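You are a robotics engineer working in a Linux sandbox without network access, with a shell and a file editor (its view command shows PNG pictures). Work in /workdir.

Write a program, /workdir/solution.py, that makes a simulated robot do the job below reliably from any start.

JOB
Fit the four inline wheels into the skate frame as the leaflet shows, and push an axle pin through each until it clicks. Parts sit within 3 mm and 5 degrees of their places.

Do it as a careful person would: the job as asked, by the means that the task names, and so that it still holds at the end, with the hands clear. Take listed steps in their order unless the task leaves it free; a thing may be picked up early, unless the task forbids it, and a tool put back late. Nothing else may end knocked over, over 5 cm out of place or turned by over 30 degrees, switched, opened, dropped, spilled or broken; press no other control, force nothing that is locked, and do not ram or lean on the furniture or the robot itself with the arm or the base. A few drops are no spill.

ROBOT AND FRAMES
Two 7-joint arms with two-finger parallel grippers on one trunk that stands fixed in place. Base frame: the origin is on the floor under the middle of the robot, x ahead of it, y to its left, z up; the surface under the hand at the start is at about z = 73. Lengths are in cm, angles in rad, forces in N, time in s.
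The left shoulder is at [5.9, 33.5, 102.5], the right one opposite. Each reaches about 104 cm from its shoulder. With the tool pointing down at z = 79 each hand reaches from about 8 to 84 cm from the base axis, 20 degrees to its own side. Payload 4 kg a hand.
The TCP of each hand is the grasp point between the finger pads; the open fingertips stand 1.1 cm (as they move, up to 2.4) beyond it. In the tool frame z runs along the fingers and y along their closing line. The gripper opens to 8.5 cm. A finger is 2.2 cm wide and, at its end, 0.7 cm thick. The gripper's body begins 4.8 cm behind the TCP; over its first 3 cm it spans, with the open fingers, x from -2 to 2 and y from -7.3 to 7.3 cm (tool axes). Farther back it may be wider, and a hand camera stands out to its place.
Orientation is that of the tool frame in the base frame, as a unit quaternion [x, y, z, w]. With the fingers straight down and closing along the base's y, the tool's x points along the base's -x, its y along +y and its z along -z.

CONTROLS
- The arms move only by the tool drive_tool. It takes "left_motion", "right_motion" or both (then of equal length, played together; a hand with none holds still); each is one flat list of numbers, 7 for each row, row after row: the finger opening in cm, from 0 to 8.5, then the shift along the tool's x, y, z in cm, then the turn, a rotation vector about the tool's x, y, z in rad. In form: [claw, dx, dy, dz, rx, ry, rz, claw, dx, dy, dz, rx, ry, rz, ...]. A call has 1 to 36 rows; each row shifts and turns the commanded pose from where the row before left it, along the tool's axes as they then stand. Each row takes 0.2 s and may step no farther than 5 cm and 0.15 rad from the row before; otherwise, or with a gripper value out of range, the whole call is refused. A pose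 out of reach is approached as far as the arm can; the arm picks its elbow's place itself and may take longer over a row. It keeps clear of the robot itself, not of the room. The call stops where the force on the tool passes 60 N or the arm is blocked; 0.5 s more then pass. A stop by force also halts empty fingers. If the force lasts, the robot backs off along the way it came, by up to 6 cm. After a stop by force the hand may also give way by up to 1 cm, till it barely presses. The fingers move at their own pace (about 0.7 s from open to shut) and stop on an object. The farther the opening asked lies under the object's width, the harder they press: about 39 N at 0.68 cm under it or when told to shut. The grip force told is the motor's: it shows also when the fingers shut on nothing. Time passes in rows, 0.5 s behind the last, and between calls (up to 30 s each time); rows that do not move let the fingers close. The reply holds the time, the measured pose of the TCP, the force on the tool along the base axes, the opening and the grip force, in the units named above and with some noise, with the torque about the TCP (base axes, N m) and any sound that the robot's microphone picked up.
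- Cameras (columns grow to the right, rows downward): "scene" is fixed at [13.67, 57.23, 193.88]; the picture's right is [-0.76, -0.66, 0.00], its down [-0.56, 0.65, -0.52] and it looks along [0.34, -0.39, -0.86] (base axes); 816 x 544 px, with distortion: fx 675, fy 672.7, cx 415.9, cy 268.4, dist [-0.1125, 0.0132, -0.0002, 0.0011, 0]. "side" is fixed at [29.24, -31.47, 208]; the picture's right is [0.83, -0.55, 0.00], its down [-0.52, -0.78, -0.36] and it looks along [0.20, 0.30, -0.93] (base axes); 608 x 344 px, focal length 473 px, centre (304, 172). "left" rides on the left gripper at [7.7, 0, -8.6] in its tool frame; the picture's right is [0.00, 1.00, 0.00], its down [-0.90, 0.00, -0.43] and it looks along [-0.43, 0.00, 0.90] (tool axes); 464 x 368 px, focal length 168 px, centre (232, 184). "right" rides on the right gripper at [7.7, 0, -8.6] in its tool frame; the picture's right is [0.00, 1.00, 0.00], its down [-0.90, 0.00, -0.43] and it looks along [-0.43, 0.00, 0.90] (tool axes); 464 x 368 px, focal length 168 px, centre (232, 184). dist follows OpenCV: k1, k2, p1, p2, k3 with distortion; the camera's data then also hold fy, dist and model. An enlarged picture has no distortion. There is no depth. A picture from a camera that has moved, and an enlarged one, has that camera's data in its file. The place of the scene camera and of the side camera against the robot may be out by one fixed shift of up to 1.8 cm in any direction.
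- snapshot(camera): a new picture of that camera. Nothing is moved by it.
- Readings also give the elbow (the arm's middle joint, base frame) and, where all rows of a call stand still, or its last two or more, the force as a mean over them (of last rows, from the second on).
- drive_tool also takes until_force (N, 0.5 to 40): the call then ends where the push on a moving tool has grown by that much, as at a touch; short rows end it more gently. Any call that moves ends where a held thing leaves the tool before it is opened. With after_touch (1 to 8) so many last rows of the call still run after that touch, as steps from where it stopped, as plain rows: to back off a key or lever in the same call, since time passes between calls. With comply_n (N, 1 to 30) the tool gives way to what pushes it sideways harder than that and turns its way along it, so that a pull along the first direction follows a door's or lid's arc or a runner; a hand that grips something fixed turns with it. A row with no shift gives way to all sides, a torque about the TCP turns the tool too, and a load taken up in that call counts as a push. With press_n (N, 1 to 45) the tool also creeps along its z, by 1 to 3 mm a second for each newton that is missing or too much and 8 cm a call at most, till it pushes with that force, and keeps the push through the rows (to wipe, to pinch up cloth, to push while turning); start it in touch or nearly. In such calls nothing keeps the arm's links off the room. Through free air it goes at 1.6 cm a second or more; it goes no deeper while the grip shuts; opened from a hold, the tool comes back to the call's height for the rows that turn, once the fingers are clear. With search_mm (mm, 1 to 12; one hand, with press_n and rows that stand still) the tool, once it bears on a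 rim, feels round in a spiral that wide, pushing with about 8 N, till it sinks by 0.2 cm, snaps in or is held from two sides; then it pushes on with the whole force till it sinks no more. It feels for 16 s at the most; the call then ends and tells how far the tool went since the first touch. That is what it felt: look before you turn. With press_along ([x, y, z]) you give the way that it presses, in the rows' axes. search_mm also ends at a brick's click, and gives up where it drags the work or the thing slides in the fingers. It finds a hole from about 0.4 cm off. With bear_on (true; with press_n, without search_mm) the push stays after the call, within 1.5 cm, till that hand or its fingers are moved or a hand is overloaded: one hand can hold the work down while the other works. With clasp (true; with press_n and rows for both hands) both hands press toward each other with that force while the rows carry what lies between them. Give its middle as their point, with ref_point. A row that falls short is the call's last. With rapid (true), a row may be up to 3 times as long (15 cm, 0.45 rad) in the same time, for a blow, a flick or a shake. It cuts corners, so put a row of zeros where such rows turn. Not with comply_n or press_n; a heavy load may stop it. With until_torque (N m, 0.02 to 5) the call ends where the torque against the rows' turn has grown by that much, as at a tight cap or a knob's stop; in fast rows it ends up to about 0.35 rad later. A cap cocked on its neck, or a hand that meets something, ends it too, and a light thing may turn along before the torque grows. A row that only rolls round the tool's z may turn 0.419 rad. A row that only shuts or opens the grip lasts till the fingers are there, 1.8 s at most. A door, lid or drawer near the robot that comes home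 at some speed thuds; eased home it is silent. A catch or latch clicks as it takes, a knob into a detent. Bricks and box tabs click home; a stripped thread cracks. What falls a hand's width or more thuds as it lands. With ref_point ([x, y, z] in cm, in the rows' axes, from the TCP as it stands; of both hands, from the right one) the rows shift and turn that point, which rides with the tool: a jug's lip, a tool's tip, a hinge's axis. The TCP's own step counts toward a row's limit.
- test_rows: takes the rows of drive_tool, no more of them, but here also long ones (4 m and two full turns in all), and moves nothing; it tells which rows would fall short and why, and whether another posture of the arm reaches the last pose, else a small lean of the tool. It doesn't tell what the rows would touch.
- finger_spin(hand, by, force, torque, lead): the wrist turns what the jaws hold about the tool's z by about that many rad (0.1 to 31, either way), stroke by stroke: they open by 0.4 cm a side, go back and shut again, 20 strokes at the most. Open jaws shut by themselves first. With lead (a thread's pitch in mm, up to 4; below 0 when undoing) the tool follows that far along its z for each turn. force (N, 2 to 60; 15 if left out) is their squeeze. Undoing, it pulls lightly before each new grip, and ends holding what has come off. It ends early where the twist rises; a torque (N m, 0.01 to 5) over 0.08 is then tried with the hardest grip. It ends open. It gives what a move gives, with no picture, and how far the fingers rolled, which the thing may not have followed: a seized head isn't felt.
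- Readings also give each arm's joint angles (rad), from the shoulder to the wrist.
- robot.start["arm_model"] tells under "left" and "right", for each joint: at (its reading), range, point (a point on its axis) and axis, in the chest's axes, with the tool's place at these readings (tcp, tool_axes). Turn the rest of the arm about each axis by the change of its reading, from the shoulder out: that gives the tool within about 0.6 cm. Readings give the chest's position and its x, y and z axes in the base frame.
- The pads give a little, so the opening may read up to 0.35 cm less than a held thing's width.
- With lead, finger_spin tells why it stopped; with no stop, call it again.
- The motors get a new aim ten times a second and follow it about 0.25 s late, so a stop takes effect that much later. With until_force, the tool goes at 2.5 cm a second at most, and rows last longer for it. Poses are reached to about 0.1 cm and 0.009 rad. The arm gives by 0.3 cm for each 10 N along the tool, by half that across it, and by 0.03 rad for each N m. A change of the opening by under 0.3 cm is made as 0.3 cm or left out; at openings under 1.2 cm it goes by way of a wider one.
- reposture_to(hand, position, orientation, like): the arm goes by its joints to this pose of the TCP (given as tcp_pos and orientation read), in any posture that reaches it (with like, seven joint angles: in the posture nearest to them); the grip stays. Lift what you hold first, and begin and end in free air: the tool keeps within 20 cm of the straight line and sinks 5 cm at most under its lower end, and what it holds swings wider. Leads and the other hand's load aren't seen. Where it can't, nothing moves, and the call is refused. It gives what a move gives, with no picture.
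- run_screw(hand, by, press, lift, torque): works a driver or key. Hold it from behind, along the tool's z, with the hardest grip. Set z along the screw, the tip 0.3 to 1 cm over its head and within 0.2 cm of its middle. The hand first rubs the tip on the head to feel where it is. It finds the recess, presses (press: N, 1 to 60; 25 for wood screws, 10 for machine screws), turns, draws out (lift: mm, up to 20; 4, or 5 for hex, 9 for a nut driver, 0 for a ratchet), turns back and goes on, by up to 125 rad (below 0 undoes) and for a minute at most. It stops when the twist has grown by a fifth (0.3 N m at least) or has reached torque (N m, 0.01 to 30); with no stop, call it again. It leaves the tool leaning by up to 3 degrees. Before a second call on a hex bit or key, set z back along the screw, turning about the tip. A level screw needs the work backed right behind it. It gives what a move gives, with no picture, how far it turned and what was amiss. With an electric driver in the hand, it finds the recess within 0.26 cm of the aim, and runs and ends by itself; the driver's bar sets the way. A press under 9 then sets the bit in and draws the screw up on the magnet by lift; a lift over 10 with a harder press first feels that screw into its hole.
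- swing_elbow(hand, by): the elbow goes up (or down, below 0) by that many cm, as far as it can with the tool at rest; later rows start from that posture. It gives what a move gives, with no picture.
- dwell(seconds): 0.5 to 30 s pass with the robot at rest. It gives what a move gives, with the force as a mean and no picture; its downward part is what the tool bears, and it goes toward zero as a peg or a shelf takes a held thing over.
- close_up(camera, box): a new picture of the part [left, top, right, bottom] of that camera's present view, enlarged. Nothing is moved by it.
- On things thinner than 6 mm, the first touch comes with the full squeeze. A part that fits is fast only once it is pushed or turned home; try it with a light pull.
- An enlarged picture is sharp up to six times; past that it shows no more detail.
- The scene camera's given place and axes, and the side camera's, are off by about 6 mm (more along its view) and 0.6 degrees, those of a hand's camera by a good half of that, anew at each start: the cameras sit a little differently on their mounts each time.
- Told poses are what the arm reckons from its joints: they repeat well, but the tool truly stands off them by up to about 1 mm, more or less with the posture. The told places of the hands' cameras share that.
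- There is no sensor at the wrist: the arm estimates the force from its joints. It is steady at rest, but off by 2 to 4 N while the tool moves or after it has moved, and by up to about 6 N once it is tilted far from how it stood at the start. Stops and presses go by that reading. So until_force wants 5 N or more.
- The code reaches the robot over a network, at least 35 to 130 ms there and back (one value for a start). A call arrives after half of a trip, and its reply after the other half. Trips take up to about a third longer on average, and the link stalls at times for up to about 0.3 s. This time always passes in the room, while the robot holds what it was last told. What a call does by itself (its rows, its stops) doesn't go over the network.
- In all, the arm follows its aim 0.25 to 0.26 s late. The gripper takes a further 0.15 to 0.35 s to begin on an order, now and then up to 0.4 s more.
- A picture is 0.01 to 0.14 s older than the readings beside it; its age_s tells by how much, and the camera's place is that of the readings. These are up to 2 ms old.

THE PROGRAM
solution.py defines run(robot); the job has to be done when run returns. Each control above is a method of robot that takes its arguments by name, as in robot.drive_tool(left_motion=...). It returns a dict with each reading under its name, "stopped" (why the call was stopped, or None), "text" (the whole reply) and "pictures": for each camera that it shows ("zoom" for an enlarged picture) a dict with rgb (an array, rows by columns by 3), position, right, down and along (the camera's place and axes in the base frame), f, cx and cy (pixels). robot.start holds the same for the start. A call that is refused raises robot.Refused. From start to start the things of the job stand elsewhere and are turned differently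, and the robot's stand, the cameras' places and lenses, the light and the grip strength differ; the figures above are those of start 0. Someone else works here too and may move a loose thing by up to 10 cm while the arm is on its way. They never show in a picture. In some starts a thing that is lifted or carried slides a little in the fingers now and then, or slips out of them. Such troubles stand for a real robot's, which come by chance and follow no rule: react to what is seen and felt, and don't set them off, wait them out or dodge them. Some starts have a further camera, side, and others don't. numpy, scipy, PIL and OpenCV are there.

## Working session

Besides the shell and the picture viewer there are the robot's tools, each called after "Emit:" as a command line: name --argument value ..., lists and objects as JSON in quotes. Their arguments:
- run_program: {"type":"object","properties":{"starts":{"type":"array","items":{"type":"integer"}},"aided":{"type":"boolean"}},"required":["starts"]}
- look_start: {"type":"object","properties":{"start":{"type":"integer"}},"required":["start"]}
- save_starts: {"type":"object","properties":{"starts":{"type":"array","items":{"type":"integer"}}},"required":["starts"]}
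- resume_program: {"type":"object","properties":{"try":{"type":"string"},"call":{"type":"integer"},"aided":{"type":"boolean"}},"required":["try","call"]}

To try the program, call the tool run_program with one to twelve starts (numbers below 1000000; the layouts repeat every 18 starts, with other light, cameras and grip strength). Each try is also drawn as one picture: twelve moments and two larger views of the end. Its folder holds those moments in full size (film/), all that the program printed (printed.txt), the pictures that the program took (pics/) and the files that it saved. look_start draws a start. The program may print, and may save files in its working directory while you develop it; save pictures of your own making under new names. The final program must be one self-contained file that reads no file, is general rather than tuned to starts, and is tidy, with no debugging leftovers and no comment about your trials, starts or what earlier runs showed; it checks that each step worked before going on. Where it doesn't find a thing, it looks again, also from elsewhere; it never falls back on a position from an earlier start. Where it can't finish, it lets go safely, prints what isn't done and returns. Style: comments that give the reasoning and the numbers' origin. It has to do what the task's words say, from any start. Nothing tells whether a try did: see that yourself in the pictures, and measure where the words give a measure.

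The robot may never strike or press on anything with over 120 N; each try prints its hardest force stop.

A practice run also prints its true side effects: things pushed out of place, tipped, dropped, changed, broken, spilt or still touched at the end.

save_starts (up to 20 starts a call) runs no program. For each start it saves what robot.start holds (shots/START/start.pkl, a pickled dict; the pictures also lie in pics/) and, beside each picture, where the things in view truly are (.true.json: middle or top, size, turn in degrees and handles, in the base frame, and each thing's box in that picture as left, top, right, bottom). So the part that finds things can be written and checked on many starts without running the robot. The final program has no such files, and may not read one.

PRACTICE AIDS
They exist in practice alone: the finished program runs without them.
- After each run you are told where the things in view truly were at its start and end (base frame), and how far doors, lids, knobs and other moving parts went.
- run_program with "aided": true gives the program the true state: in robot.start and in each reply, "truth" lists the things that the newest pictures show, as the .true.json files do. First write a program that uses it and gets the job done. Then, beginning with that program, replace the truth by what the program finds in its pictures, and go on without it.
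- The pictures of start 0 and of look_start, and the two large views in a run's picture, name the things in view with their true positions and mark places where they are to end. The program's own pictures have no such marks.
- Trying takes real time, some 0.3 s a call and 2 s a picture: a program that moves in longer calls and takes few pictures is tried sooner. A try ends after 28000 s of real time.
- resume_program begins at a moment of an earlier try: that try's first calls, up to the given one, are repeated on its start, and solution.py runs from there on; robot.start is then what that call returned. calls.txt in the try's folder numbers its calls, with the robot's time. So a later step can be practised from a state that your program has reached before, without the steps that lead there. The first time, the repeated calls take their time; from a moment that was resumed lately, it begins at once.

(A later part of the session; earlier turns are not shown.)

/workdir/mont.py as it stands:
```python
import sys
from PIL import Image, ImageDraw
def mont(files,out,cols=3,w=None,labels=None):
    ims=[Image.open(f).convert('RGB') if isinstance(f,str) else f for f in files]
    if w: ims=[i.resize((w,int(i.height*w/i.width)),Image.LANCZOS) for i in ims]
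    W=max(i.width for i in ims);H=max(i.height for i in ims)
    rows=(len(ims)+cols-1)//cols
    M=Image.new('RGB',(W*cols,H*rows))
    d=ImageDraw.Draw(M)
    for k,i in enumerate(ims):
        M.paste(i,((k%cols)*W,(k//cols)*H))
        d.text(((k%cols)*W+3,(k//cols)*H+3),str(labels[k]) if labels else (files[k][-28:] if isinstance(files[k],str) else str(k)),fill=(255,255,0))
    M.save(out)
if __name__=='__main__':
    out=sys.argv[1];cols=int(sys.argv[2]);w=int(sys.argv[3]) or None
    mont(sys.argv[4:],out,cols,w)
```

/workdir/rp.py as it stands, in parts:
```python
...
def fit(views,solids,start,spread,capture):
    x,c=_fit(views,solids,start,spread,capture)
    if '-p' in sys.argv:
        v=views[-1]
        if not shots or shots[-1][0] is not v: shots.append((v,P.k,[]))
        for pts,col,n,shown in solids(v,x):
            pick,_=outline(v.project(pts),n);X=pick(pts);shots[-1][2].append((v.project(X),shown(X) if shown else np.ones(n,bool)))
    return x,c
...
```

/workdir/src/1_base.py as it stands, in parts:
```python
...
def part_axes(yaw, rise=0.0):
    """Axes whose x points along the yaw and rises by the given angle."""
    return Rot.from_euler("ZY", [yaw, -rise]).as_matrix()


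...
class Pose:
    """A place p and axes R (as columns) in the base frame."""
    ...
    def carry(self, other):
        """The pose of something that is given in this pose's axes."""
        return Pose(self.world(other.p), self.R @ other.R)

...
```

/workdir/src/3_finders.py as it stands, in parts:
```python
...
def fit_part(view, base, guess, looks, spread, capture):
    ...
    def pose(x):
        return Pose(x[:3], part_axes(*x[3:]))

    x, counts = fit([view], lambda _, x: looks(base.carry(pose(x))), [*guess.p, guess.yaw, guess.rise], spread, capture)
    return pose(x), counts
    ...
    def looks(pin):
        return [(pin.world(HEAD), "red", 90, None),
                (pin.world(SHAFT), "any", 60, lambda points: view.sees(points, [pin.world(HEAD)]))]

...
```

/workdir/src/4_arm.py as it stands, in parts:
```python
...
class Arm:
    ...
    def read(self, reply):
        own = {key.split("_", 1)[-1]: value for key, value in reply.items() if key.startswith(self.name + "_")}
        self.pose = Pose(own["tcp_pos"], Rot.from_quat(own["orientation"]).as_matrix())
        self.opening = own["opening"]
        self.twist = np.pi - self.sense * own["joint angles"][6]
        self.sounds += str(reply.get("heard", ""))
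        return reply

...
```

```bash
cd /workdir && cat src/5_job.py; cat build.sh dev.py
```

```text
# ---------------------------------------------------------------- the job

# The leaflet's steps 2 and 3: orange wheels into the end slots, then teal ones between them.
WHEEL_ORDER = ((SLOTS[0], "orange"), (SLOTS[3], "orange"), (SLOTS[1], "teal"), (SLOTS[2], "teal"))
# Held parts, in tool axes. A wheel is taken so high that the fingertips end above the frame's walls.
# A pin is taken by its head, with the fingers behind the rails of its rest and its tip in the camera's view.
HELD_WHEEL = Pose([0, 0, 3.85], part_axes(np.pi / 2))
HELD_PIN = Pose([-1.15, 0, 1.4], np.diag([-1.0, 1.0, -1.0]))
WHEEL_HOVER = CLEAR_Z + 5
TILTS = np.radians(np.arange(-40, 41, 4))       # the far end of the table is reached only with a leaning hand
EITHER_WAY = list(itertools.product((0, np.pi), TILTS))
EASY_TILT = 0.45
STAND_OFF = 0.9             # of a pin's tip from the wall, for the last look
FREE_DEPTH = 1.95           # a pin slides in this far before its lock begins to resist
TRIES = 5


def wheel_grip(wheel, held, flip, tilt):
    """The tool pose that has a wheel at `held` in the fingers, which close along its axis."""
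    return holding(tool_axes(wheel.yaw + np.pi / 2 + flip, tilt), held, wheel.p)


def pin_grip(place, yaw, held, roll):
    """The tool pose that lays a pin, `held` in the fingers, level at a place; it may roll about the pin."""
    return holding(part_axes(yaw) @ turn([roll, 0, 0]) @ held.R.T, held.p, place)


def pinch_grip(frame, hole, opening, flip, tilt):
    """The tool pose with one pad on the far wall and the other facing the pin's head.

    The fingertips stay 1 cm beyond the pin's axis while they swing, so that they do not drag the head down.
    """
    return holding(tool_axes(frame.yaw + flip, tilt), np.array([0, 0, fingertip(opening) - 1]),
                   frame.world([hole, opening / 2 - WALL, 0]))


class Job:
    def __init__(self, robot):
        self.robot = robot
        self.arms = self.left, self.right = Arm(robot, "left"), Arm(robot, "right")
        self.leaflet = self.frame = self.bare = None
        self.loose = {"orange": [], "teal": [], "pin": []}      # where the loose parts were last seen
        self.wheels_in, self.pins_in, self.pins_home = [], [], []       # by their holes

    # ---- reaching

    def clearance(self, tool, frame):
        """The least gap between the hand behind its fingers and the table, leaflet, frame or loose wheels."""
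        centres = tool.world(HAND_BALLS[:, :3])
        blocks = [(frame, CHANNEL), (self.leaflet, SHEET)]
        blocks += [(wheel, WHEEL) for wheel in self.loose["orange"] + self.loose["teal"]]
        gaps = [distance(pose.local(centres), pose.local(centres).clip(shape.min(0), shape.max(0)))
                for pose, shape in blocks]
        return (np.min([centres[:, 2] - TABLE, *gaps], axis=0) - HAND_BALLS[:, 3]).min()

    def approach(self, arm, poses_for, styles, hover=CLEAR_Z):
        """Picks the easiest style in which poses_for(*style) can be reached, and hovers over its first pose."""
        def route(style):
            poses = poses_for(*style)
            return [poses[0].at_height(hover), *poses]

        def cost(style):
            poses = route(style)
            spans, twists = np.transpose([arm.posture(pose) for pose in poses])
            gap = min(self.clearance(pose, self.frame) for pose in poses)
            if spans.max() > FULL_SPAN - 0.8 or gap < 0.5:
                return np.inf
            # In radians of lean: a nearly straight arm is soft, and a wrist near its stop has no play.
            return (np.linalg.norm(poses[1].lean_and_yaw()[0]) + 0.06 * max(0, spans.max() - 69)
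                    + max(0, abs(twists - np.pi).max() - 2.7) + 0.1 * max(0, 2.5 - gap)
                    + 0.015 * abs(twists[0] - arm.twist))

        for other in self.arms:
            if other is not arm:
                other.park()
        arm.rise()
        for price, style in sorted((cost(style), style) for style in styles)[:6]:
            spins = arm.plan(route(style)) if price < np.inf else None
            if spins:
                arm.follow(route(style)[:1], spins)
                return style
        raise OutOfReach(f"the {arm.name} hand cannot reach {np.round(route(styles[0])[1].p)}")

    def over_frame(self, arm, poses_for, styles, hover=CLEAR_Z):
        """Like approach, for poses that go by the frame, which is looked at from there."""
        for _ in range(3):
            style = self.approach(arm, poses_for, styles, hover)
            if self.see_frame(arm) < 1.5:
                return style
        raise Trouble("the frame is not where it was seen")

    # ---- looking about

    def overviews(self, arm):
        """Wide views: from where the hand is, then from several places over the table."""
        for other in self.arms:
            if other is not arm:
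                other.park()
        arm.rise()
        yield arm.look()
        for x, y in ((55, 24), (56, 2), (52, 44), (50, -16), (64, 22)):
            arm.travel([x, y * arm.side, 104], 0.26, 0.0)
            yield arm.look()

    def survey(self):
        """Calibrates the hand cameras and finds the leaflet, the frame, the parts and the bare table."""
        views = []
        for arm in self.arms:
            for y in (24, 34, 16):
                arm.travel([55, y * arm.side, 104], 0.26, 0.0)
                if arm.calibrate():
                    break
            arm.gains = white_balance(arm.picture())
            views.append(arm.look())
        scene = self.robot.snapshot(camera="scene")["pictures"]["scene"]
        self.leaflet, _ = find_leaflet([*views, View(scene, gains=white_balance(scene))])
        spots = box(np.arange(BARE_X), np.arange(BARE_Y) - BARE_Y // 2, [TABLE]).reshape(BARE_X, BARE_Y, 3)
        self.bare = np.any([(sample(view.mask("wood"), view.project(spots)) > 0.5)
                            & view.inside(view.project(spots)) & view.sees(spots) for view in views], axis=0)
        for colour in ("orange", "teal"):
            self.loose[colour] = find_wheels(views[0], colour, self.leaflet)
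        self.loose["pin"] = self.see_pins(self.right, views[1])
        found = (find_frame(view, self.leaflet) for view in itertools.chain(views, self.overviews(self.left)))
        self.frame = next(filter(None, found), None)
        if not self.frame:
            raise Trouble("no frame is in sight")

    def see_pins(self, arm, view):
        """A wide view shows the red heads; which way the shafts point takes an enlarged one."""
        heads = [head for head in find_heads(view, self.leaflet) if self.is_loose(arm, head)]
        if not heads:
            return []
        near = arm.look(np.concatenate([head + box((-4, 4), (-4, 4), [0]) for head in heads]))
        return [pin for pin in find_pins(near, self.leaflet) if self.is_loose(arm, pin.p)]

    def is_loose(self, arm, place):
        """Whether a part seen there is within the arm's sweep and not one of those in the frame."""
        in_frame = self.frame and (abs(self.frame.local(place)[:2]) < (16, 6)).all()
        return not in_frame and distance(place[:2], arm.shoulder[:2]) < 90

    def next_part(self, arm, kind):
        """A loose part of that kind, searched for anew when none is known."""
        views = self.overviews(arm)
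        while not self.loose[kind]:
            view = next(views, None)
            if view is None:
                raise Trouble(f"no loose {kind if kind == 'pin' else kind + ' wheel'} is in sight")
            parts = self.see_pins(arm, view) if kind == "pin" else find_wheels(view, kind, self.leaflet)
            self.loose[kind] = [part for part in parts if self.is_loose(arm, part.p)]
        return self.loose[kind].pop(0)

    def see_frame(self, arm):
        """Takes the frame's pose from a new picture. Returns how far its holes are from where they were."""
        before = self.frame
        view = arm.look(before.world(np.r_[PLATE, CHANNEL]))
        frame, share = fit_frame(view, before, 0.6, [hole for hole in SLOTS if hole not in self.pins_in])
        if share < 0.55:
            frame = next(filter(None, (find_frame(view, self.leaflet) for view in self.overviews(arm))), None)
            if not frame:
                raise Trouble("the frame is out of sight")
            # It has been pushed, not turned about, so its label still faces the same way.
            self.frame = Pose(frame.p, part_axes(before.yaw + wrap(2 * (frame.yaw - before.yaw)) / 2))
            return np.inf
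        self.frame = frame
        holes = box(SLOTS, [0], [0])
        return distance(frame.world(holes), before.world(holes)).max()

    def find_label(self):
        """Turns the frame's axes so that +y is the side with the size label.

        The print is legible only from 40 degrees or more off the vertical. A labelled wall's contrast
        is about 3 or more, a plain one's about 1 or less.
        """
        def side(flip):
            return Pose(self.frame.p, part_axes(self.frame.yaw + flip))

        def vantage(flip, out):
            return [Pose(side(flip).world([0, out, CLEAR_Z - HOLE_Z]), tool_axes(side(flip).yaw - np.pi / 2))]

        contrasts = {}
        for arm in (self.left, self.right, self.left):
            styles = [(flip, out) for flip in (0, np.pi) if flip not in contrasts for out in (15, 17)]
            if not styles:
                break
            try:
                flip, _ = self.over_frame(arm, vantage, styles)
            except OutOfReach:
                continue
            view = arm.look(side(flip).world(box((-4, 4), [WALL], (-4, -2))))
            contrasts[flip] = label_contrast(view, side(flip))
            if not 1.2 < contrasts[flip] < 2.4:
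                break
        if not contrasts:
            raise Trouble("neither wall of the frame can be seen from the side")
        self.frame = side(max((0, np.pi), key=lambda flip: contrasts.get(flip, 1.7)))

    # ---- moving the frame within reach

    def strain(self, frame):
        """The greatest lean of a hand that the remaining work would need with the frame there."""
        ways = -np.sin(TILTS)[:, None] * frame.R[:, 0] + np.cos(TILTS)[:, None] * UP
        needs = [(self.left, [hole, 0, WHEEL_HOVER - HELD_WHEEL.p[2] - HOLE_Z], HELD_WHEEL.p[2])
                 for hole in SLOTS if hole not in self.wheels_in]
        needs += [(self.right, [hole, out, CLEAR_Z - HELD_PIN.p[2] - HOLE_Z], HELD_PIN.p[2])
                  for hole in SLOTS if hole not in self.pins_home for out in (0, 7)]
        worst = 0.0
        for arm, place, lever in needs:
            spans = distance(frame.world(place) + (lever + WRIST_TO_TCP) * ways, arm.shoulder)
            worst = max(worst, (abs(TILTS) + 0.1 * np.maximum(0, spans - (FULL_SPAN - 2)) * 5).min())
        return worst

    def crowding(self, frame):
        """By how many cm the right hand would lack room, at the end holes or at the loose pins."""
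        tools = [pin_grip(frame.world([hole, WALL + SHAFT_LENGTH + STAND_OFF, 0]), frame.yaw - np.pi / 2, HELD_PIN, 0)
                 for hole in (SLOTS[0], SLOTS[3])]
        tools += [pin_grip(pin.p, pin.yaw, HELD_PIN, 0) for pin in self.loose["pin"]]
        return max(0, 1.5 - min(self.clearance(tool, frame) for tool in tools))

    def better_place(self):
        """The least shift and turn of the frame over bare table that makes the work easy, or None."""
        def trouble(frame):
            return 40 * max(0, self.strain(frame) - 0.8 * EASY_TILT) + 4 * self.crowding(frame)

        if self.strain(self.frame) < EASY_TILT and self.crowding(self.frame) < 0.7:
            return None
        spots = box(np.arange(BARE_X), np.arange(BARE_Y) - BARE_Y // 2, [TABLE]).reshape(BARE_X, BARE_Y, 3)
        self.bare |= (abs(self.frame.local(spots)[..., :2]) < (15, 6.5)).all(-1)
        free = ndimage.binary_erosion(ndimage.binary_closing(self.bare))
        foot = box(np.linspace(-13, 13, 14), np.linspace(-5, 5, 6), [0])
        options = []
        for dx, dy, spin in box(np.arange(-12, 12.1, 1.5), np.arange(-12, 12.1, 1.5), np.arange(-0.45, 0.46, 0.15)):
            way = [Pose(self.frame.p + s * np.array([dx, dy, 0]), part_axes(self.frame.yaw + s * spin)) for s in (0.5, 1)]
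            x, y, _ = np.concatenate([frame.world(foot) for frame in way]).T
            if ndimage.map_coordinates(free, [x, y + BARE_Y // 2], order=0).all():
                options.append((trouble(way[1]) + 0.4 * np.hypot(dx, dy) + 3 * abs(spin), way[1]))
        price, place = min(options, key=lambda option: option[0], default=(np.inf, None))
        return place if price < trouble(self.frame) - 0.5 else None

    def make_room(self):
        """Slides the frame nearer if the hands could not work on it where it stands."""
        place = self.better_place()
        if not place:
            return
        arm = min((arm for arm in self.arms if arm.load is None), key=lambda arm: distance(arm.shoulder, self.frame.p))

        def grips(flip, tilt):
            # Drawn up by 1.3 cm, the soft arm takes most of the frame's weight, so it slides without tipping.
            start, end = (holding(tool_axes(frame.yaw + flip, tilt), np.array([0, 0, 0.4]), frame.p)
                          for frame in (self.frame, place))
            return [start, start.shifted(1.3 * UP), end.shifted(1.3 * UP), end]

        arm.claw = 6.5
        start, *slide = grips(*self.over_frame(arm, grips, EITHER_WAY))
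        arm.move(start.at_height(CLEAR_Z))
        if arm.creep(start, 9) > 0.6:
            raise Trouble("the fingers met something on their way round the frame")
        arm.grip(0)
        if abs(arm.opening - 2 * WALL) < 0.4:
            for goal in slide:
                if arm.drive(between(arm.aim, goal, arm.spin_to(goal), 0.4, 0.03) + [goal]):
                    break
        arm.grip(6.5)
        arm.aim = arm.pose
        arm.rise()
        self.frame = place
        self.see_frame(arm)

    # ---- wheels

    def take_wheel(self, arm, colour):
        wheel = self.next_part(arm, colour)
        arm.claw = 5.0
        style = self.approach(arm, lambda *style: [wheel_grip(wheel, HELD_WHEEL.p, *style)], EITHER_WAY, WHEEL_HOVER)
        for capture in (1.0, 0.4):      # from the hover, and again with the fingertips just over the wheel
            view = arm.look(wheel.world(1.3 * WHEEL))
            wheel, share = fit_wheel(view, colour, BASE, wheel, [1, 1, 0.05, 0.1, 0.02], capture, view.sees)
            if share < 0.6:
                self.loose[colour] = []
                raise Trouble(f"the {colour} wheel is not where it was seen")
            arm.settle(wheel_grip(wheel, HELD_WHEEL.p, *style).shifted(3 * UP))
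        if arm.creep(wheel_grip(wheel, HELD_WHEEL.p, *style), 8) > 0.5:
            raise Trouble(f"the fingers met something beside the {colour} wheel")
        self.grasp(arm, WHEEL_WIDTH, HELD_WHEEL.world(WHEEL))

    def grasp(self, arm, width, load):
        opening = arm.claw
        arm.grip(0)
        if abs(arm.opening - width) > 0.3:
            closed = arm.opening
            arm.grip(opening)
            raise Trouble(f"the fingers shut to {closed:.1f} cm, not on the part's {width} cm")
        arm.load = load
        arm.rise()

    def slot(self, hole):
        return self.frame.carry(Pose([hole, 0, 0], part_axes(np.pi / 2)))

    def seat_wheel(self, arm, hole, colour):
        held = HELD_WHEEL
        style = self.over_frame(arm, lambda *style: [wheel_grip(self.slot(hole), held.p, *style)], EITHER_WAY, WHEEL_HOVER)
        above = (WALL_TOP + WHEEL_RADIUS + 0.7) * UP
        arm.move(wheel_grip(self.slot(hole), held.p, *style).shifted(above))
        if self.see_frame(arm) > 1:
            raise Trouble("the frame has moved")
        view = arm.look(arm.pose.world(held.world(1.25 * WHEEL)))
        held, share = fit_wheel(view, colour, arm.pose, held, [0.5, 0.05, 0.5, 0.02, 0.02], 1.2)
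        if share < 0.5:
            raise Trouble(f"the {colour} wheel cannot be made out in the fingers")
        seat = wheel_grip(self.slot(hole), held.p, *style)
        arm.settle(seat.shifted(above))
        if arm.creep(seat.shifted(0.05 * UP), 8) > 0.7:
            raise Trouble(f"the {colour} wheel stuck above its seat")
        arm.grip(5.0)
        arm.load = None
        arm.move(seat.at_height(CLEAR_Z + 1))

    def is_seated(self, arm, hole, colour):
        self.see_frame(arm)
        view = arm.look(self.slot(hole).world(1.2 * WHEEL))
        wheel, share = fit_wheel(view, colour, self.slot(hole), BASE, [0.1, 0.5, 0.5, 0.03, 0.03], 0.5, view.sees)
        return share > 0.4 and np.linalg.norm(wheel.p) < 0.4

    def mount_wheel(self, hole, colour):
        arm = self.left
        if arm.load is None:
            self.take_wheel(arm, colour)
        self.seat_wheel(arm, hole, colour)
        if not self.is_seated(arm, hole, colour):
            print(f"the {colour} wheel is not seen in its slot")
        self.wheels_in.append(hole)

    # ---- pins

    def take_pin(self, arm):
        pin = self.next_part(arm, "pin")
        arm.claw = 3.6          # passes between the neighbours' heads, 8 cm apart
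        self.approach(arm, lambda: [pin_grip(pin.p, pin.yaw, HELD_PIN, 0)], [()])
        for capture in (0.6, 0.3):      # from the hover, and again with the fingertips just over the head
            pin, share = fit_pin(arm.look(pin.world(np.r_[HEAD, SHAFT])), BASE, pin, [0.5, 0.5, 0.05, 0.08, 0.01], capture)
            if share < 0.55:
                self.loose["pin"] = []
                raise Trouble("the pin is not where it was seen")
            arm.settle(pin_grip(pin.p, pin.yaw, HELD_PIN, 0).shifted(3 * UP))
        if arm.creep(pin_grip(pin.p, pin.yaw, HELD_PIN, 0), 8) > 0.4:
            raise Trouble("the fingers met something beside the pin")
        self.grasp(arm, HEAD_WIDTH, HELD_PIN.world(HEAD))

    def start_pin(self, arm, hole):
        """Slides the held pin through the near wall and into the wheel, as far as it goes freely."""
        def grip(mouth, out, roll):
            return pin_grip(mouth + (SHAFT_LENGTH + out) * self.frame.R[:, 1], self.frame.yaw - np.pi / 2, held, roll)

        def grips(roll):
            return [grip(self.frame.world([hole, WALL, 0]), out, roll) for out in (STAND_OFF, -FREE_DEPTH)]

        held = HELD_PIN
        roll, = self.over_frame(arm, grips, [(tilt,) for tilt in TILTS])
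        for _ in range(3):      # looks again whenever the look has called for a large correction
            before = grips(roll)[0]
            arm.move(before.at_height(arm.aim.p[2]))
            arm.move(before)
            view = arm.look(np.r_[arm.pose.world(held.world(HEAD)), self.frame.world(RING + [hole, WALL, 0])])
            held, share = fit_pin(view, arm.pose, held, [0.3, 0.03, 0.3, 0.02, 0.1], 0.5)
            mouth, ring_share = fit_ring(view, self.frame, hole, arm.pose.carry(held))
            if share < 0.5 or ring_share < 0.5:
                raise Trouble("the pin or its hole cannot be made out")
            if distance(grip(mouth, STAND_OFF, roll).p, before.p) < 0.6:
                break
        arm.settle(grip(mouth, 0.4, roll))
        if arm.creep(grip(mouth, -FREE_DEPTH, roll), 8) > 0.7:
            arm.move(grip(mouth, STAND_OFF, roll), 0.5)
            raise Trouble("the pin stuck at the mouth of its hole")
        arm.grip(3.6)
        arm.load = None
        self.pins_in.append(hole)
        arm.rise()

    def pin_gap(self, arm, hole):
        """How far the pin's head stands off the wall, or None if no pin is seen in that hole."""
        way = self.frame.world(box((hole - 1, hole + 1), (WALL, WALL + 4.5), (-1, 1)))
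        view = arm.look(way)
        axis = self.frame.carry(Pose([hole, WALL, 0], part_axes(-np.pi / 2)))
        fits = [fit_part(view, axis, BASE.shifted([-gap, 0, 0]),
                         lambda pin: [(pin.world(HEAD), "red", 90, view.sees)], [0.5, 0.1, 0.03, 0.02, 0.02], 0.4)
                for gap in np.arange(0, 2.5, 0.6)]
        pin, counts = max(fits, key=lambda found: support(found[1]))
        return -pin.p[0] if support(counts) > 0.4 else None

    def click_pin(self, arm, hole):
        """Squeezes the pin home between its head and the far wall.

        Its lock takes some 20 N, and the loose frame would slide away from half that push.
        """
        span = 2 * WALL + SHAFT_LENGTH - FREE_DEPTH + HEAD_LENGTH
        arm.claw = OPEN
        style = self.over_frame(arm, lambda *style: [pinch_grip(self.frame, hole, span, *style)], EITHER_WAY)
        gap = self.pin_gap(arm, hole)
        if gap is None:
            self.pins_in.remove(hole)
            raise Trouble("the pin is not in its hole")
        home = 2 * WALL + HEAD_LENGTH
        start = pinch_grip(self.frame, hole, home + gap, *style)
        arm.claw = min(OPEN, home + gap + 1.5)
        arm.settle(start.shifted(4 * UP))
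        if arm.creep(start, 8) > 0.5:
            raise Trouble("the fingers met something beside the pin's head")
        arm.grip(home + gap + 0.3)
        arm.sounds = ""
        openings = list(np.repeat(np.linspace(home + gap, home, 6), 2))
        # The fingers press only as hard as they are asked to shut beyond what they hold.
        arm.drive([pinch_grip(self.frame, hole, opening, *style) for opening in openings],
                  [opening - 0.5 for opening in openings])
        arm.grip(0)
        arm.grip(home + 2.5)
        arm.move(arm.aim.at_height(CLEAR_Z))
        self.see_frame(arm)
        gap = self.pin_gap(arm, hole)
        if gap is None or gap > (0.25 if "snap" in arm.sounds else 0.08):
            raise Trouble("the pin has not clicked home")
        self.pins_home.append(hole)

    def mount_pin(self, hole):
        arm = self.right
        if hole not in self.pins_in:
            if arm.load is None:
                self.take_pin(arm)
            self.start_pin(arm, hole)
        self.click_pin(arm, hole)

    # ---- the whole

    def attempt(self, step, *args):
        """Runs a step; after trouble it clears the parts and begins the step again from what is seen."""
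        for tries_left in range(TRIES, 0, -1):
            try:
                for arm in self.arms:
                    if arm.load is not None and arm.opening < 1:
                        arm.load = None
                    arm.rise()
                if self.frame and step != self.find_label:
                    self.make_room()
                return step(*args)
            except Trouble as trouble:
                print(f"Trouble: {trouble}.")
                if tries_left == 1:
                    raise

    def work(self):
        self.attempt(self.survey)
        self.attempt(self.find_label)
        for hole, colour in WHEEL_ORDER:
            self.attempt(self.mount_wheel, hole, colour)
        for hole in SLOTS:
            self.attempt(self.mount_pin, hole)


def run(robot):
    job = Job(robot)
    try:
        job.work()
        print("All four wheels are in the frame and all four pins have clicked home.")
    except Trouble:
        print(f"Not done: {4 - len(job.wheels_in)} wheels are not in the frame "
              f"and {4 - len(job.pins_home)} pins have not clicked home.")
    for arm in job.arms:
        arm.park()
#!/bin/bash
cd /workdir
cat src/1_base.py src/2_vision.py src/3_finders.py src/4_arm.py src/5_job.py > solution.py
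[ "$1" = dev ] && cat dev.py >> solution.py
python3 -c "import ast;ast.parse(open('solution.py').read())" && wc -l solution.py


# DEV: record all calls
import pickle, traceback
class _Rec:
    def __init__(self, robot):
        self._r, self.log = robot, []
        self.start, self.Refused = robot.start, robot.Refused
    def __getattr__(self, name):
        def call(**kw):
            try:
                r = getattr(self._r, name)(**kw)
            except self.Refused as e:
                self.log.append((name, kw, 'REFUSED ' + str(e))); raise
            self.log.append((name, kw, dict(r)))
            return r
        return call
_run = run
def run(robot):
    rec = _Rec(robot)
    try:
        _run(rec)
    except Exception:
        print(traceback.format_exc()[-1500:])
    finally:
        pickle.dump((dict(robot.start), rec.log), open('log.pkl', 'wb'))
        print('calls', len(rec.log), 'pictures', sum(n in ('snapshot', 'close_up') for n, _, _ in rec.log))
```

```bash
cd /workdir && python3 - <<'E'
import re
p='src/3_finders.py'
s=open(p).read()
s=s.replace("""        return Pose(x[:3], part_axes(*x[3:]))

    x, counts = fit([view], lambda _, x: looks(base.carry(pose(x))), [*guess.p, guess.yaw, guess.rise], spread, capture)""","""        return Pose(x[:3], guess.R @ part_axes(*x[3:]))

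    x, counts = fit([view], lambda _, x: looks(base.carry(pose(x))), [*guess.p, 0, 0], spread, capture)""")
open(p,'w').write(s)
E
./build.sh dev; cat rp.py; ls runs | tail; ls runs/017*
```

```text
1187 solution.py
"""replay a run's log offline with diagnostics: python3 rp.py runs/NNN_startS [-q] [-old]"""
import sys,pickle,glob,io,os
from PIL import Image,ImageDraw
from mont import mont
d=sys.argv[1] if '/' in sys.argv[1] else sorted(glob.glob(f'runs/*_start{sys.argv[1]}'))[-1]
src=open(d+'/solution.py').read().split('# DEV')[0] if '-new' not in sys.argv else ''.join(open(f).read() for f in sorted(glob.glob('src/*.py')))
exec(src)
np.set_printoptions(suppress=True,linewidth=200)
start,log=pickle.load(open(d+'/log.pkl','rb'))
Q='-q' in sys.argv
class End(BaseException): pass
class Player:
    class Refused(Exception): pass
    def __init__(s): s.start=start;s.k=0;s.truth=[];s.t=0
    def __getattr__(s,name):
        def call(**kw):
            if s.k>=len(log): raise End('log ended')
            n,k,r=log[s.k];s.k+=1
            if n!=name: raise End(f'diverged at {s.k}: {name} vs {n}')
            if isinstance(r,str): raise s.Refused(r)
            if n in('snapshot','close_up'): s.truth=r.get('truth') or []
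            if n=='test_rows' and 'every row' not in r['text']: print(f'  #{s.k} test',r['text'][:200].replace('\n',' '))
            if n=='drive_tool':
                s.t=r['t'];h=[x for x in k if 'motion' in x][0].split('_')[0]
                if '-m' in sys.argv or r['stopped'] or 'heard' in r or ('until_force' in k and not Q):
                    print(f"  #{s.k} t{r['t']} {h} {r[h+'_tcp_pos']} F{r[h+'_contact_force']} o{r[h+'_opening']} g{r[h+'_grasp_force']} rows{len(k[h+'_motion'])//7}",k.get('until_force',''),r['stopped'] or '',r.get('heard',''))
            return r
        return call
P=Player();shots=[]
def near(name,p):
    c=[t for t in P.truth if name in t['name'] and 'board' not in t['name']]
    return min(c,key=lambda t:distance(t['centre'],p)) if c else None
_fit=fit
def fit(views,solids,start,spread,capture):
    x,c=_fit(views,solids,start,spread,capture)
    if '-p' in sys.argv:
        v=views[-1]
        if not shots or shots[-1][0] is not v: shots.append((v,P.k,[]))
        for pts,col,n,shown in solids(v,x):
            pick,_=outline(v.project(pts),n);X=pick(pts);shots[-1][2].append((v.project(X),shown(X) if shown else np.ones(n,bool)))
    return x,c
def patch(name,show):
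    if name not in globals(): return
    f=globals()[name]
    def g(*a,**k):
        r=f(*a,**k)
        if not Q or name in('label_contrast',): print(f'  #{P.k} {name}',show(r,*a))
        return r
    globals()[name]=g
def s_frame(r,v,g,*a):
    f,s=r;t=near('frame',f.p);o=f'{f.p.round(2)} {np.degrees(f.yaw):.1f} sup {s:.2f} moved {g.local(f.p).round(2)}'
    return o+(f" | err {f.R[:2,:2].T@(f.p[:2]-t['centre'][:2]).round(2)} {(np.degrees(f.yaw)-t['yaw']+90)%180-90:.1f} label {'ok' if abs(wrap(f.yaw-np.radians(t['yaw'])))>2 else 'no'}".replace('\n','') if t else '')
def s_wheel(r,v,col,base,*a):
    w,s=r;W=base.carry(w);t=near(col,W.p);o=f'{col} {w.p.round(2)} {np.degrees([w.yaw,w.rise]).round(1)} sup {s:.2f}'
    return o+(f" | err {(W.p-t['centre']).round(2)} {(np.degrees(W.yaw)-t['yaw'])%180-90:.1f} tilt {t['tilt']}" if t else '')
def s_pin(r,v,base,*a):
    w,s=r;W=base.carry(w);c=W.world([1.05,0,0]);t=near('pin',c);o=f'{w.p.round(2)} {np.degrees([w.yaw,w.rise]).round(1)} sup {s:.2f}'
    return o+(f" | err {((c-t['centre'])@W.R).round(2)} {(np.degrees(W.yaw)-t['yaw'])%180-90:.1f} rise {np.degrees(W.rise):.1f} tilt {t['tilt']}" if t else '')
np.set_printoptions(precision=2)
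patch('fit_frame',s_frame);patch('fit_wheel',s_wheel);patch('fit_pin',s_pin)
patch('fit_ring',lambda r,v,f,h,p:f'{(f.local(r[0])-[h,WALL,0]).round(2)} sup {r[1]:.2f}')
patch('calibrate',lambda r,*a:f'{(r[0].p-MOUNT.p).round(2)} sup {r[1]:.2f}')
patch('label_contrast',lambda r,v,f:f"{r:.2f} truth {[abs(wrap(f.yaw-np.radians(t['yaw'])))>2 for t in P.truth if 'frame' in t['name']]}")
patch('find_leaflet',lambda r,*a:f'{r[0].p.round(1)} {np.degrees(r[0].yaw):.0f} {r[1]:.2f}')
def mpatch(name,before=None,after=None):
    if not hasattr(Job,name): return
    f=getattr(Job,name)
    def g(self,*a,**k):
        if before: print(before(self,*a))
        r=f(self,*a,**k)
        if after and after(self,r,*a): print(after(self,r,*a))
        return r
    setattr(Job,name,g)
for n in('survey','find_label','mount_wheel','mount_pin'): mpatch(n,lambda s,*a,n=n:f'== {n} {a} #{P.k} t{P.t}')
mpatch('approach',None,lambda s,r,arm,*a:'' if Q else f'  #{P.k} style {np.degrees(r).round()} span {arm.posture(arm.aim)[0]:.1f} twist {arm.twist:.2f}')
mpatch('better_place',None,lambda s,r,*a:r and f'  relocate {(r.p-s.frame.p).round(1)} {np.degrees(wrap(r.yaw-s.frame.yaw)):.0f} strain {np.degrees(s.strain(s.frame)):.0f}->{np.degrees(s.strain(r)):.0f} crowd {s.crowding(s.frame):.1f}->{s.crowding(r):.1f}')
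mpatch('pin_gap',None,lambda s,r,*a:f'  #{P.k} gap {r if r is None else round(r,2)}')
try: run(P)
except End as e: print(e)
if shots:
    os.makedirs('v/rp',exist_ok=True)
    for f in glob.glob('v/rp/*'): os.remove(f)
    for v,k,L in shots:
        I=Image.fromarray(np.uint8(v.rgb.clip(0,255)));I=I.resize((I.width*2,I.height*2),Image.BICUBIC);D=ImageDraw.Draw(I)
        for uv,sh in L:
            for (u,w),s in zip(uv*2,sh): D.ellipse([u-1,w-1,u+1,w+1],fill=(0,255,0) if s else(255,0,255))
        I.save(f'v/rp/{k}.png')
012_start13
012_start3
013_start12
014_start12
015_start1
015_start9
016_start1
016_start9
017_start1
017_start9
runs/017_start1:
calls.txt
film
film.png
log.pkl
pics
printed.txt
solution.py

runs/017_start9:
calls.txt
film
film.png
log.pkl
pics
printed.txt
solution.py
```

Emit:
run_program --starts '[1,2,4]' --aided true

```text
start 1: the program ran to its end; ended at 276 s after 217 calls; force stops 0; side effects: none; picture: runs/018_start1/film.png
truly, at the start (base frame, cm): skate frame middle [53.9, 4.2, 77.4], turned -41.0 degrees; orange inline wheel middle [56.2, 39.7, 77.4], turned -74.0 degrees; teal inline wheel middle [47.0, 37.0, 77.4], turned -74.0 degrees; teal inline wheel middle [59.1, 29.7, 77.4], turned -74.0 degrees; orange inline wheel middle [49.9, 27.0, 77.4], turned -74.0 degrees; axle pin middle [48.5, -22.1, 75.3], turned -57.0 degrees; axle pin middle [51.1, -26.1, 75.3], turned -57.0 degrees; axle pin middle [53.7, -30.2, 75.3], turned -57.0 degrees; axle pin middle [56.3, -34.2, 75.3], turned -57.0 degrees; skate wheel board middle [53.0, 33.3, 74.1], turned -74.0 degrees; axle pin board middle [51.4, -28.8, 74.2], turned -57.0 degrees
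truly, at the end (base frame, cm): skate frame middle [54.2, -5.6, 77.4], turned -41.0 degrees; orange inline wheel middle [62.7, -12.9, 80.6], turned -41.0 degrees; teal inline wheel middle [51.4, -3.2, 80.6], turned -41.0 degrees; teal inline wheel middle [57.0, -8.1, 80.6], turned -41.0 degrees; orange inline wheel middle [45.7, 1.7, 80.6], turned -41.0 degrees; axle pin middle [48.5, -22.1, 75.3], turned -57.0 degrees; axle pin middle [51.1, -26.1, 75.3], turned -57.0 degrees; axle pin middle [53.7, -30.2, 75.3], turned -57.0 degrees; axle pin middle [62.3, -13.4, 80.7], turned -41.0 degrees; skate wheel board middle [53.0, 33.3, 74.1], turned -74.0 degrees; axle pin board middle [51.4, -28.8, 74.2], turned -57.0 degrees
Trouble: the pin has not clicked home.
Trouble: the pin has not clicked home.
Trouble: the pin has not clicked home.
Trouble: the pin has not clicked home.
Trouble: the pin has not clicked home.
Not done: 0 wheels are not in the frame and 4 pins have not clicked home.
calls 217 pictures 69

start 2: the program ran to its end; ended at 264 s after 207 calls; force stops 0; side effects: none; picture: runs/018_start2/film.png
truly, at the start (base frame, cm): skate frame middle [59.0, 3.7, 77.4], turned 78.0 degrees; orange inline wheel middle [71.6, 38.3, 77.4], turned -86.0 degrees; teal inline wheel middle [62.0, 37.6, 77.4], turned -86.0 degrees; teal inline wheel middle [72.3, 27.9, 77.4], turned -86.0 degrees; orange inline wheel middle [62.8, 27.2, 77.4], turned -86.0 degrees; axle pin middle [63.9, -18.3, 75.3], turned -86.0 degrees; axle pin middle [64.3, -23.1, 75.3], turned -86.0 degrees; axle pin middle [64.6, -27.8, 75.3], turned -86.0 degrees; axle pin middle [64.9, -32.6, 75.3], turned -86.0 degrees; skate wheel board middle [67.2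, 32.7, 74.1], turned -86.0 degrees; axle pin board middle [63.3, -25.5, 74.2], turned -86.0 degrees
truly, at the end (base frame, cm): skate frame middle [59.0, 3.7, 77.4], turned 79.0 degrees; orange inline wheel middle [61.2, 14.7, 80.6], turned -102.0 degrees; teal inline wheel middle [59.7, 7.4, 80.6], turned -102.0 degrees; teal inline wheel middle [58.2, 0.0, 80.6], turned -102.0 degrees; orange inline wheel middle [56.7, -7.3, 80.6], turned -102.0 degrees; axle pin middle [63.9, -18.3, 75.3], turned -86.0 degrees; axle pin middle [64.3, -23.1, 75.3], turned -86.0 degrees; axle pin middle [64.6, -27.8, 75.3], turned -86.0 degrees; axle pin middle [61.8, 14.6, 80.7], turned 78.0 degrees
the orange wheel is not seen in its slot
the teal wheel is not seen in its slot
Trouble: the pin has not clicked home.
Trouble: the pin has not clicked home.
Trouble: the pin has not clicked home.
Trouble: the pin has not clicked home.
Trouble: the pin has not clicked home.
Not done: 0 wheels are not in the frame and 4 pins have not clicked home.
calls 207 pictures 64

start 4: the program ran to its end; ended at 276 s after 208 calls; force stops 0; side effects: none; picture: runs/018_start4/film.png
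truly, at the start (base frame, cm): skate frame middle [55.6, 6.7, 77.4], turned -170.0 degrees; orange inline wheel middle [63.0, 39.7, 77.4], turned -104.0 degrees; teal inline wheel middle [53.7, 42.0, 77.4], turned -104.0 degrees; teal inline wheel middle [60.4, 29.6, 77.4], turned -104.0 degrees; orange inline wheel middle [51.1, 32.0, 77.4], turned -104.0 degrees; axle pin middle [53.2, -9.6, 75.3], turned -91.0 degrees; axle pin middle [53.1, -14.4, 75.3], turned -91.0 degrees; axle pin middle [53.1, -19.2, 75.3], turned -91.0 degrees; axle pin middle [53.0, -24.0, 75.3], turned -91.0 degrees; axle pin board middle [52.0, -16.8, 74.2], turned -91.0 degrees; skate wheel board middle [57.1, 35.8, 74.1], turned -104.0 degrees
truly, at the end (base frame, cm): skate frame middle [55.6, 6.7, 77.4], turned -170.0 degrees; orange inline wheel middle [44.5, 4.8, 80.6], turned -171.0 degrees; teal inline wheel middle [59.3, 7.4, 80.6], turned -170.0 degrees; teal inline wheel middle [51.9, 6.1, 80.6], turned -170.0 degrees; orange inline wheel middle [66.7, 8.5, 80.6], turned -170.0 degrees; axle pin middle [44.4, 5.5, 80.6], turned -171.0 degrees; axle pin middle [53.1, -14.4, 75.3], turned -91.0 degrees; axle pin middle [53.1, -19.2, 75.3], turned -91.0 degrees; axle pin middle [53.0, -24.0, 75.3], turned -91.0 degrees; skate wheel board middle [57.0, 35.8, 74.1], turned -104.0 degrees
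the orange wheel is not seen in its slot
the teal wheel is not seen in its slot
Trouble: the pin has not clicked home.
Trouble: the pin has not clicked home.
Trouble: the pin has not clicked home.
Trouble: the pin has not clicked home.
Trouble: the pin has not clicked home.
Not done: 0 wheels are not in the frame and 4 pins have not clicked home.
calls 208 pictures 66
```

```bash
cd /workdir && python3 rp.py 1 | sed -n '/mount_pin/,$p' | head -90
```

```text
== mount_pin (-11.25,) #125 t151.0
  #130 style [] span 51.1 twist 0.91
  #131 fit_pin [ 55.34 -34.84  75.29] [32.1  1.5] sup 0.87 | err [-0.11 -0.04  0.02] -0.9 rise 1.5 tilt 90
  #133 fit_pin [ 55.31 -34.86  75.32] [32.9  1.8] sup 0.93 | err [-0.14 -0.01  0.05] -0.1 rise 1.8 tilt 90
  #136 t172.5 right [54.4, -35.54, 76.7] F[-1.2, -1.5, -0.7] o3.59 g0.1 rows10 8  
  #140 style [0.] span 56.6 twist 0.81
  #141 fit_frame [54.26 -5.6  80.63] 139.1 sup 0.73 moved [-0.04 -0.1   0.03] | err [-0.05 -0.04] 0.1 label ok
  #144 fit_pin [-1.26  0.01  1.58] [-179.9   -1.5] sup 0.74 | err [ 0.02  0.04 -0.1 ] -0.9 rise 1.3 tilt 90
  #144 fit_ring [-0.01  0.09  0.07] sup 1.00
  #146 t184.6 right [59.76, -16.46, 82.27] F[-5.4, -4.6, -0.1] o1.6 g36.1 rows8 8  
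  #150 style [0. 0.] span 61.4 twist 2.11
  #151 fit_frame [54.26 -5.6  80.57] 139.1 sup 0.71 moved [-0.01 -0.   -0.06] | err [-0.05 -0.04] 0.1 label ok
  #152 gap 1.9
  #154 t196.7 right [61.69, -14.15, 81.38] F[-1.6, -0.5, 0.2] o8.03 g0.0 rows13 8  
  #160 fit_frame [54.21 -5.58 80.58] 139.2 sup 0.63 moved [0.05 0.03 0.01] | err [ 0.01 -0.02] 0.2 label ok
  #161 gap 0.13
Trouble: the pin has not clicked home.
== mount_pin (-11.25,) #161 t207.0
  #163 style [0. 0.] span 61.4 twist 2.12
  #164 fit_frame [54.21 -5.58 80.59] 139.2 sup 0.77 moved [-0.   -0.    0.01] | err [ 0.01 -0.02] 0.2 label ok
  #165 gap 0.17
  #167 t213.3 right [62.25, -13.43, 81.83] F[0.5, -1.1, -0.7] o6.32 g0.1 rows13 8  
  #173 fit_frame [54.2  -5.56 80.58] 139.2 sup 0.62 moved [ 0.03 -0.01 -0.01] | err [ 0.03 -0.03] 0.2 label ok
  #174 gap 0.14
Trouble: the pin has not clicked home.
== mount_pin (-11.25,) #174 t222.5
  #176 style [0. 0.] span 61.4 twist 2.10
  #177 fit_frame [54.22 -5.59 80.59] 139.2 sup 0.76 moved [-0.04  0.01  0.01] | err [-0.01 -0.02] 0.2 label ok
  #178 gap 0.17
  #181 t230.1 right [62.27, -13.5, 81.78] F[-0.8, -1.2, 0.8] o6.32 g0.0 rows13 8  
  #187 fit_frame [54.26 -5.56 80.59] 139.2 sup 0.69 moved [-0.01 -0.05 -0.01] | err [-0.02 -0.07] 0.2 label ok
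  #188 gap 0.14
Trouble: the pin has not clicked home.
== mount_pin (-11.25,) #188 t239.2
  #190 style [0. 0.] span 61.4 twist 2.12
  #191 fit_frame [54.21 -5.57 80.57] 139.2 sup 0.69 moved [ 0.03  0.04 -0.01] | err [ 0.01 -0.03] 0.2 label ok
  #192 gap 0.17
  #194 t245.6 right [62.25, -13.5, 81.77] F[-0.4, -0.7, 0.2] o6.32 g0.1 rows13 8  
  #200 fit_frame [54.23 -5.61 80.59] 139.2 sup 0.70 moved [-0.04  0.02  0.02] | err [-0.03 -0.01] 0.2 label ok
  #201 gap 0.11
Trouble: the pin has not clicked home.
== mount_pin (-11.25,) #201 t254.7
  #203 style [0. 0.] span 61.4 twist 2.12
  #204 fit_frame [54.22 -5.6  80.58] 139.2 sup 0.81 moved [ 0.02  0.   -0.  ] | err [-0.02 -0.01] 0.2 label ok
  #205 gap 0.16
  #208 t262.2 right [62.22, -13.49, 81.75] F[0.3, -0.8, 0.6] o6.32 g0.0 rows13 8  
  #214 fit_frame [54.26 -5.6  80.57] 139.2 sup 0.67 moved [-0.03 -0.03 -0.01] | err [-0.05 -0.04] 0.2 label ok
  #215 gap 0.13
Trouble: the pin has not clicked home.
Not done: 0 wheels are not in the frame and 4 pins have not clicked home.
```

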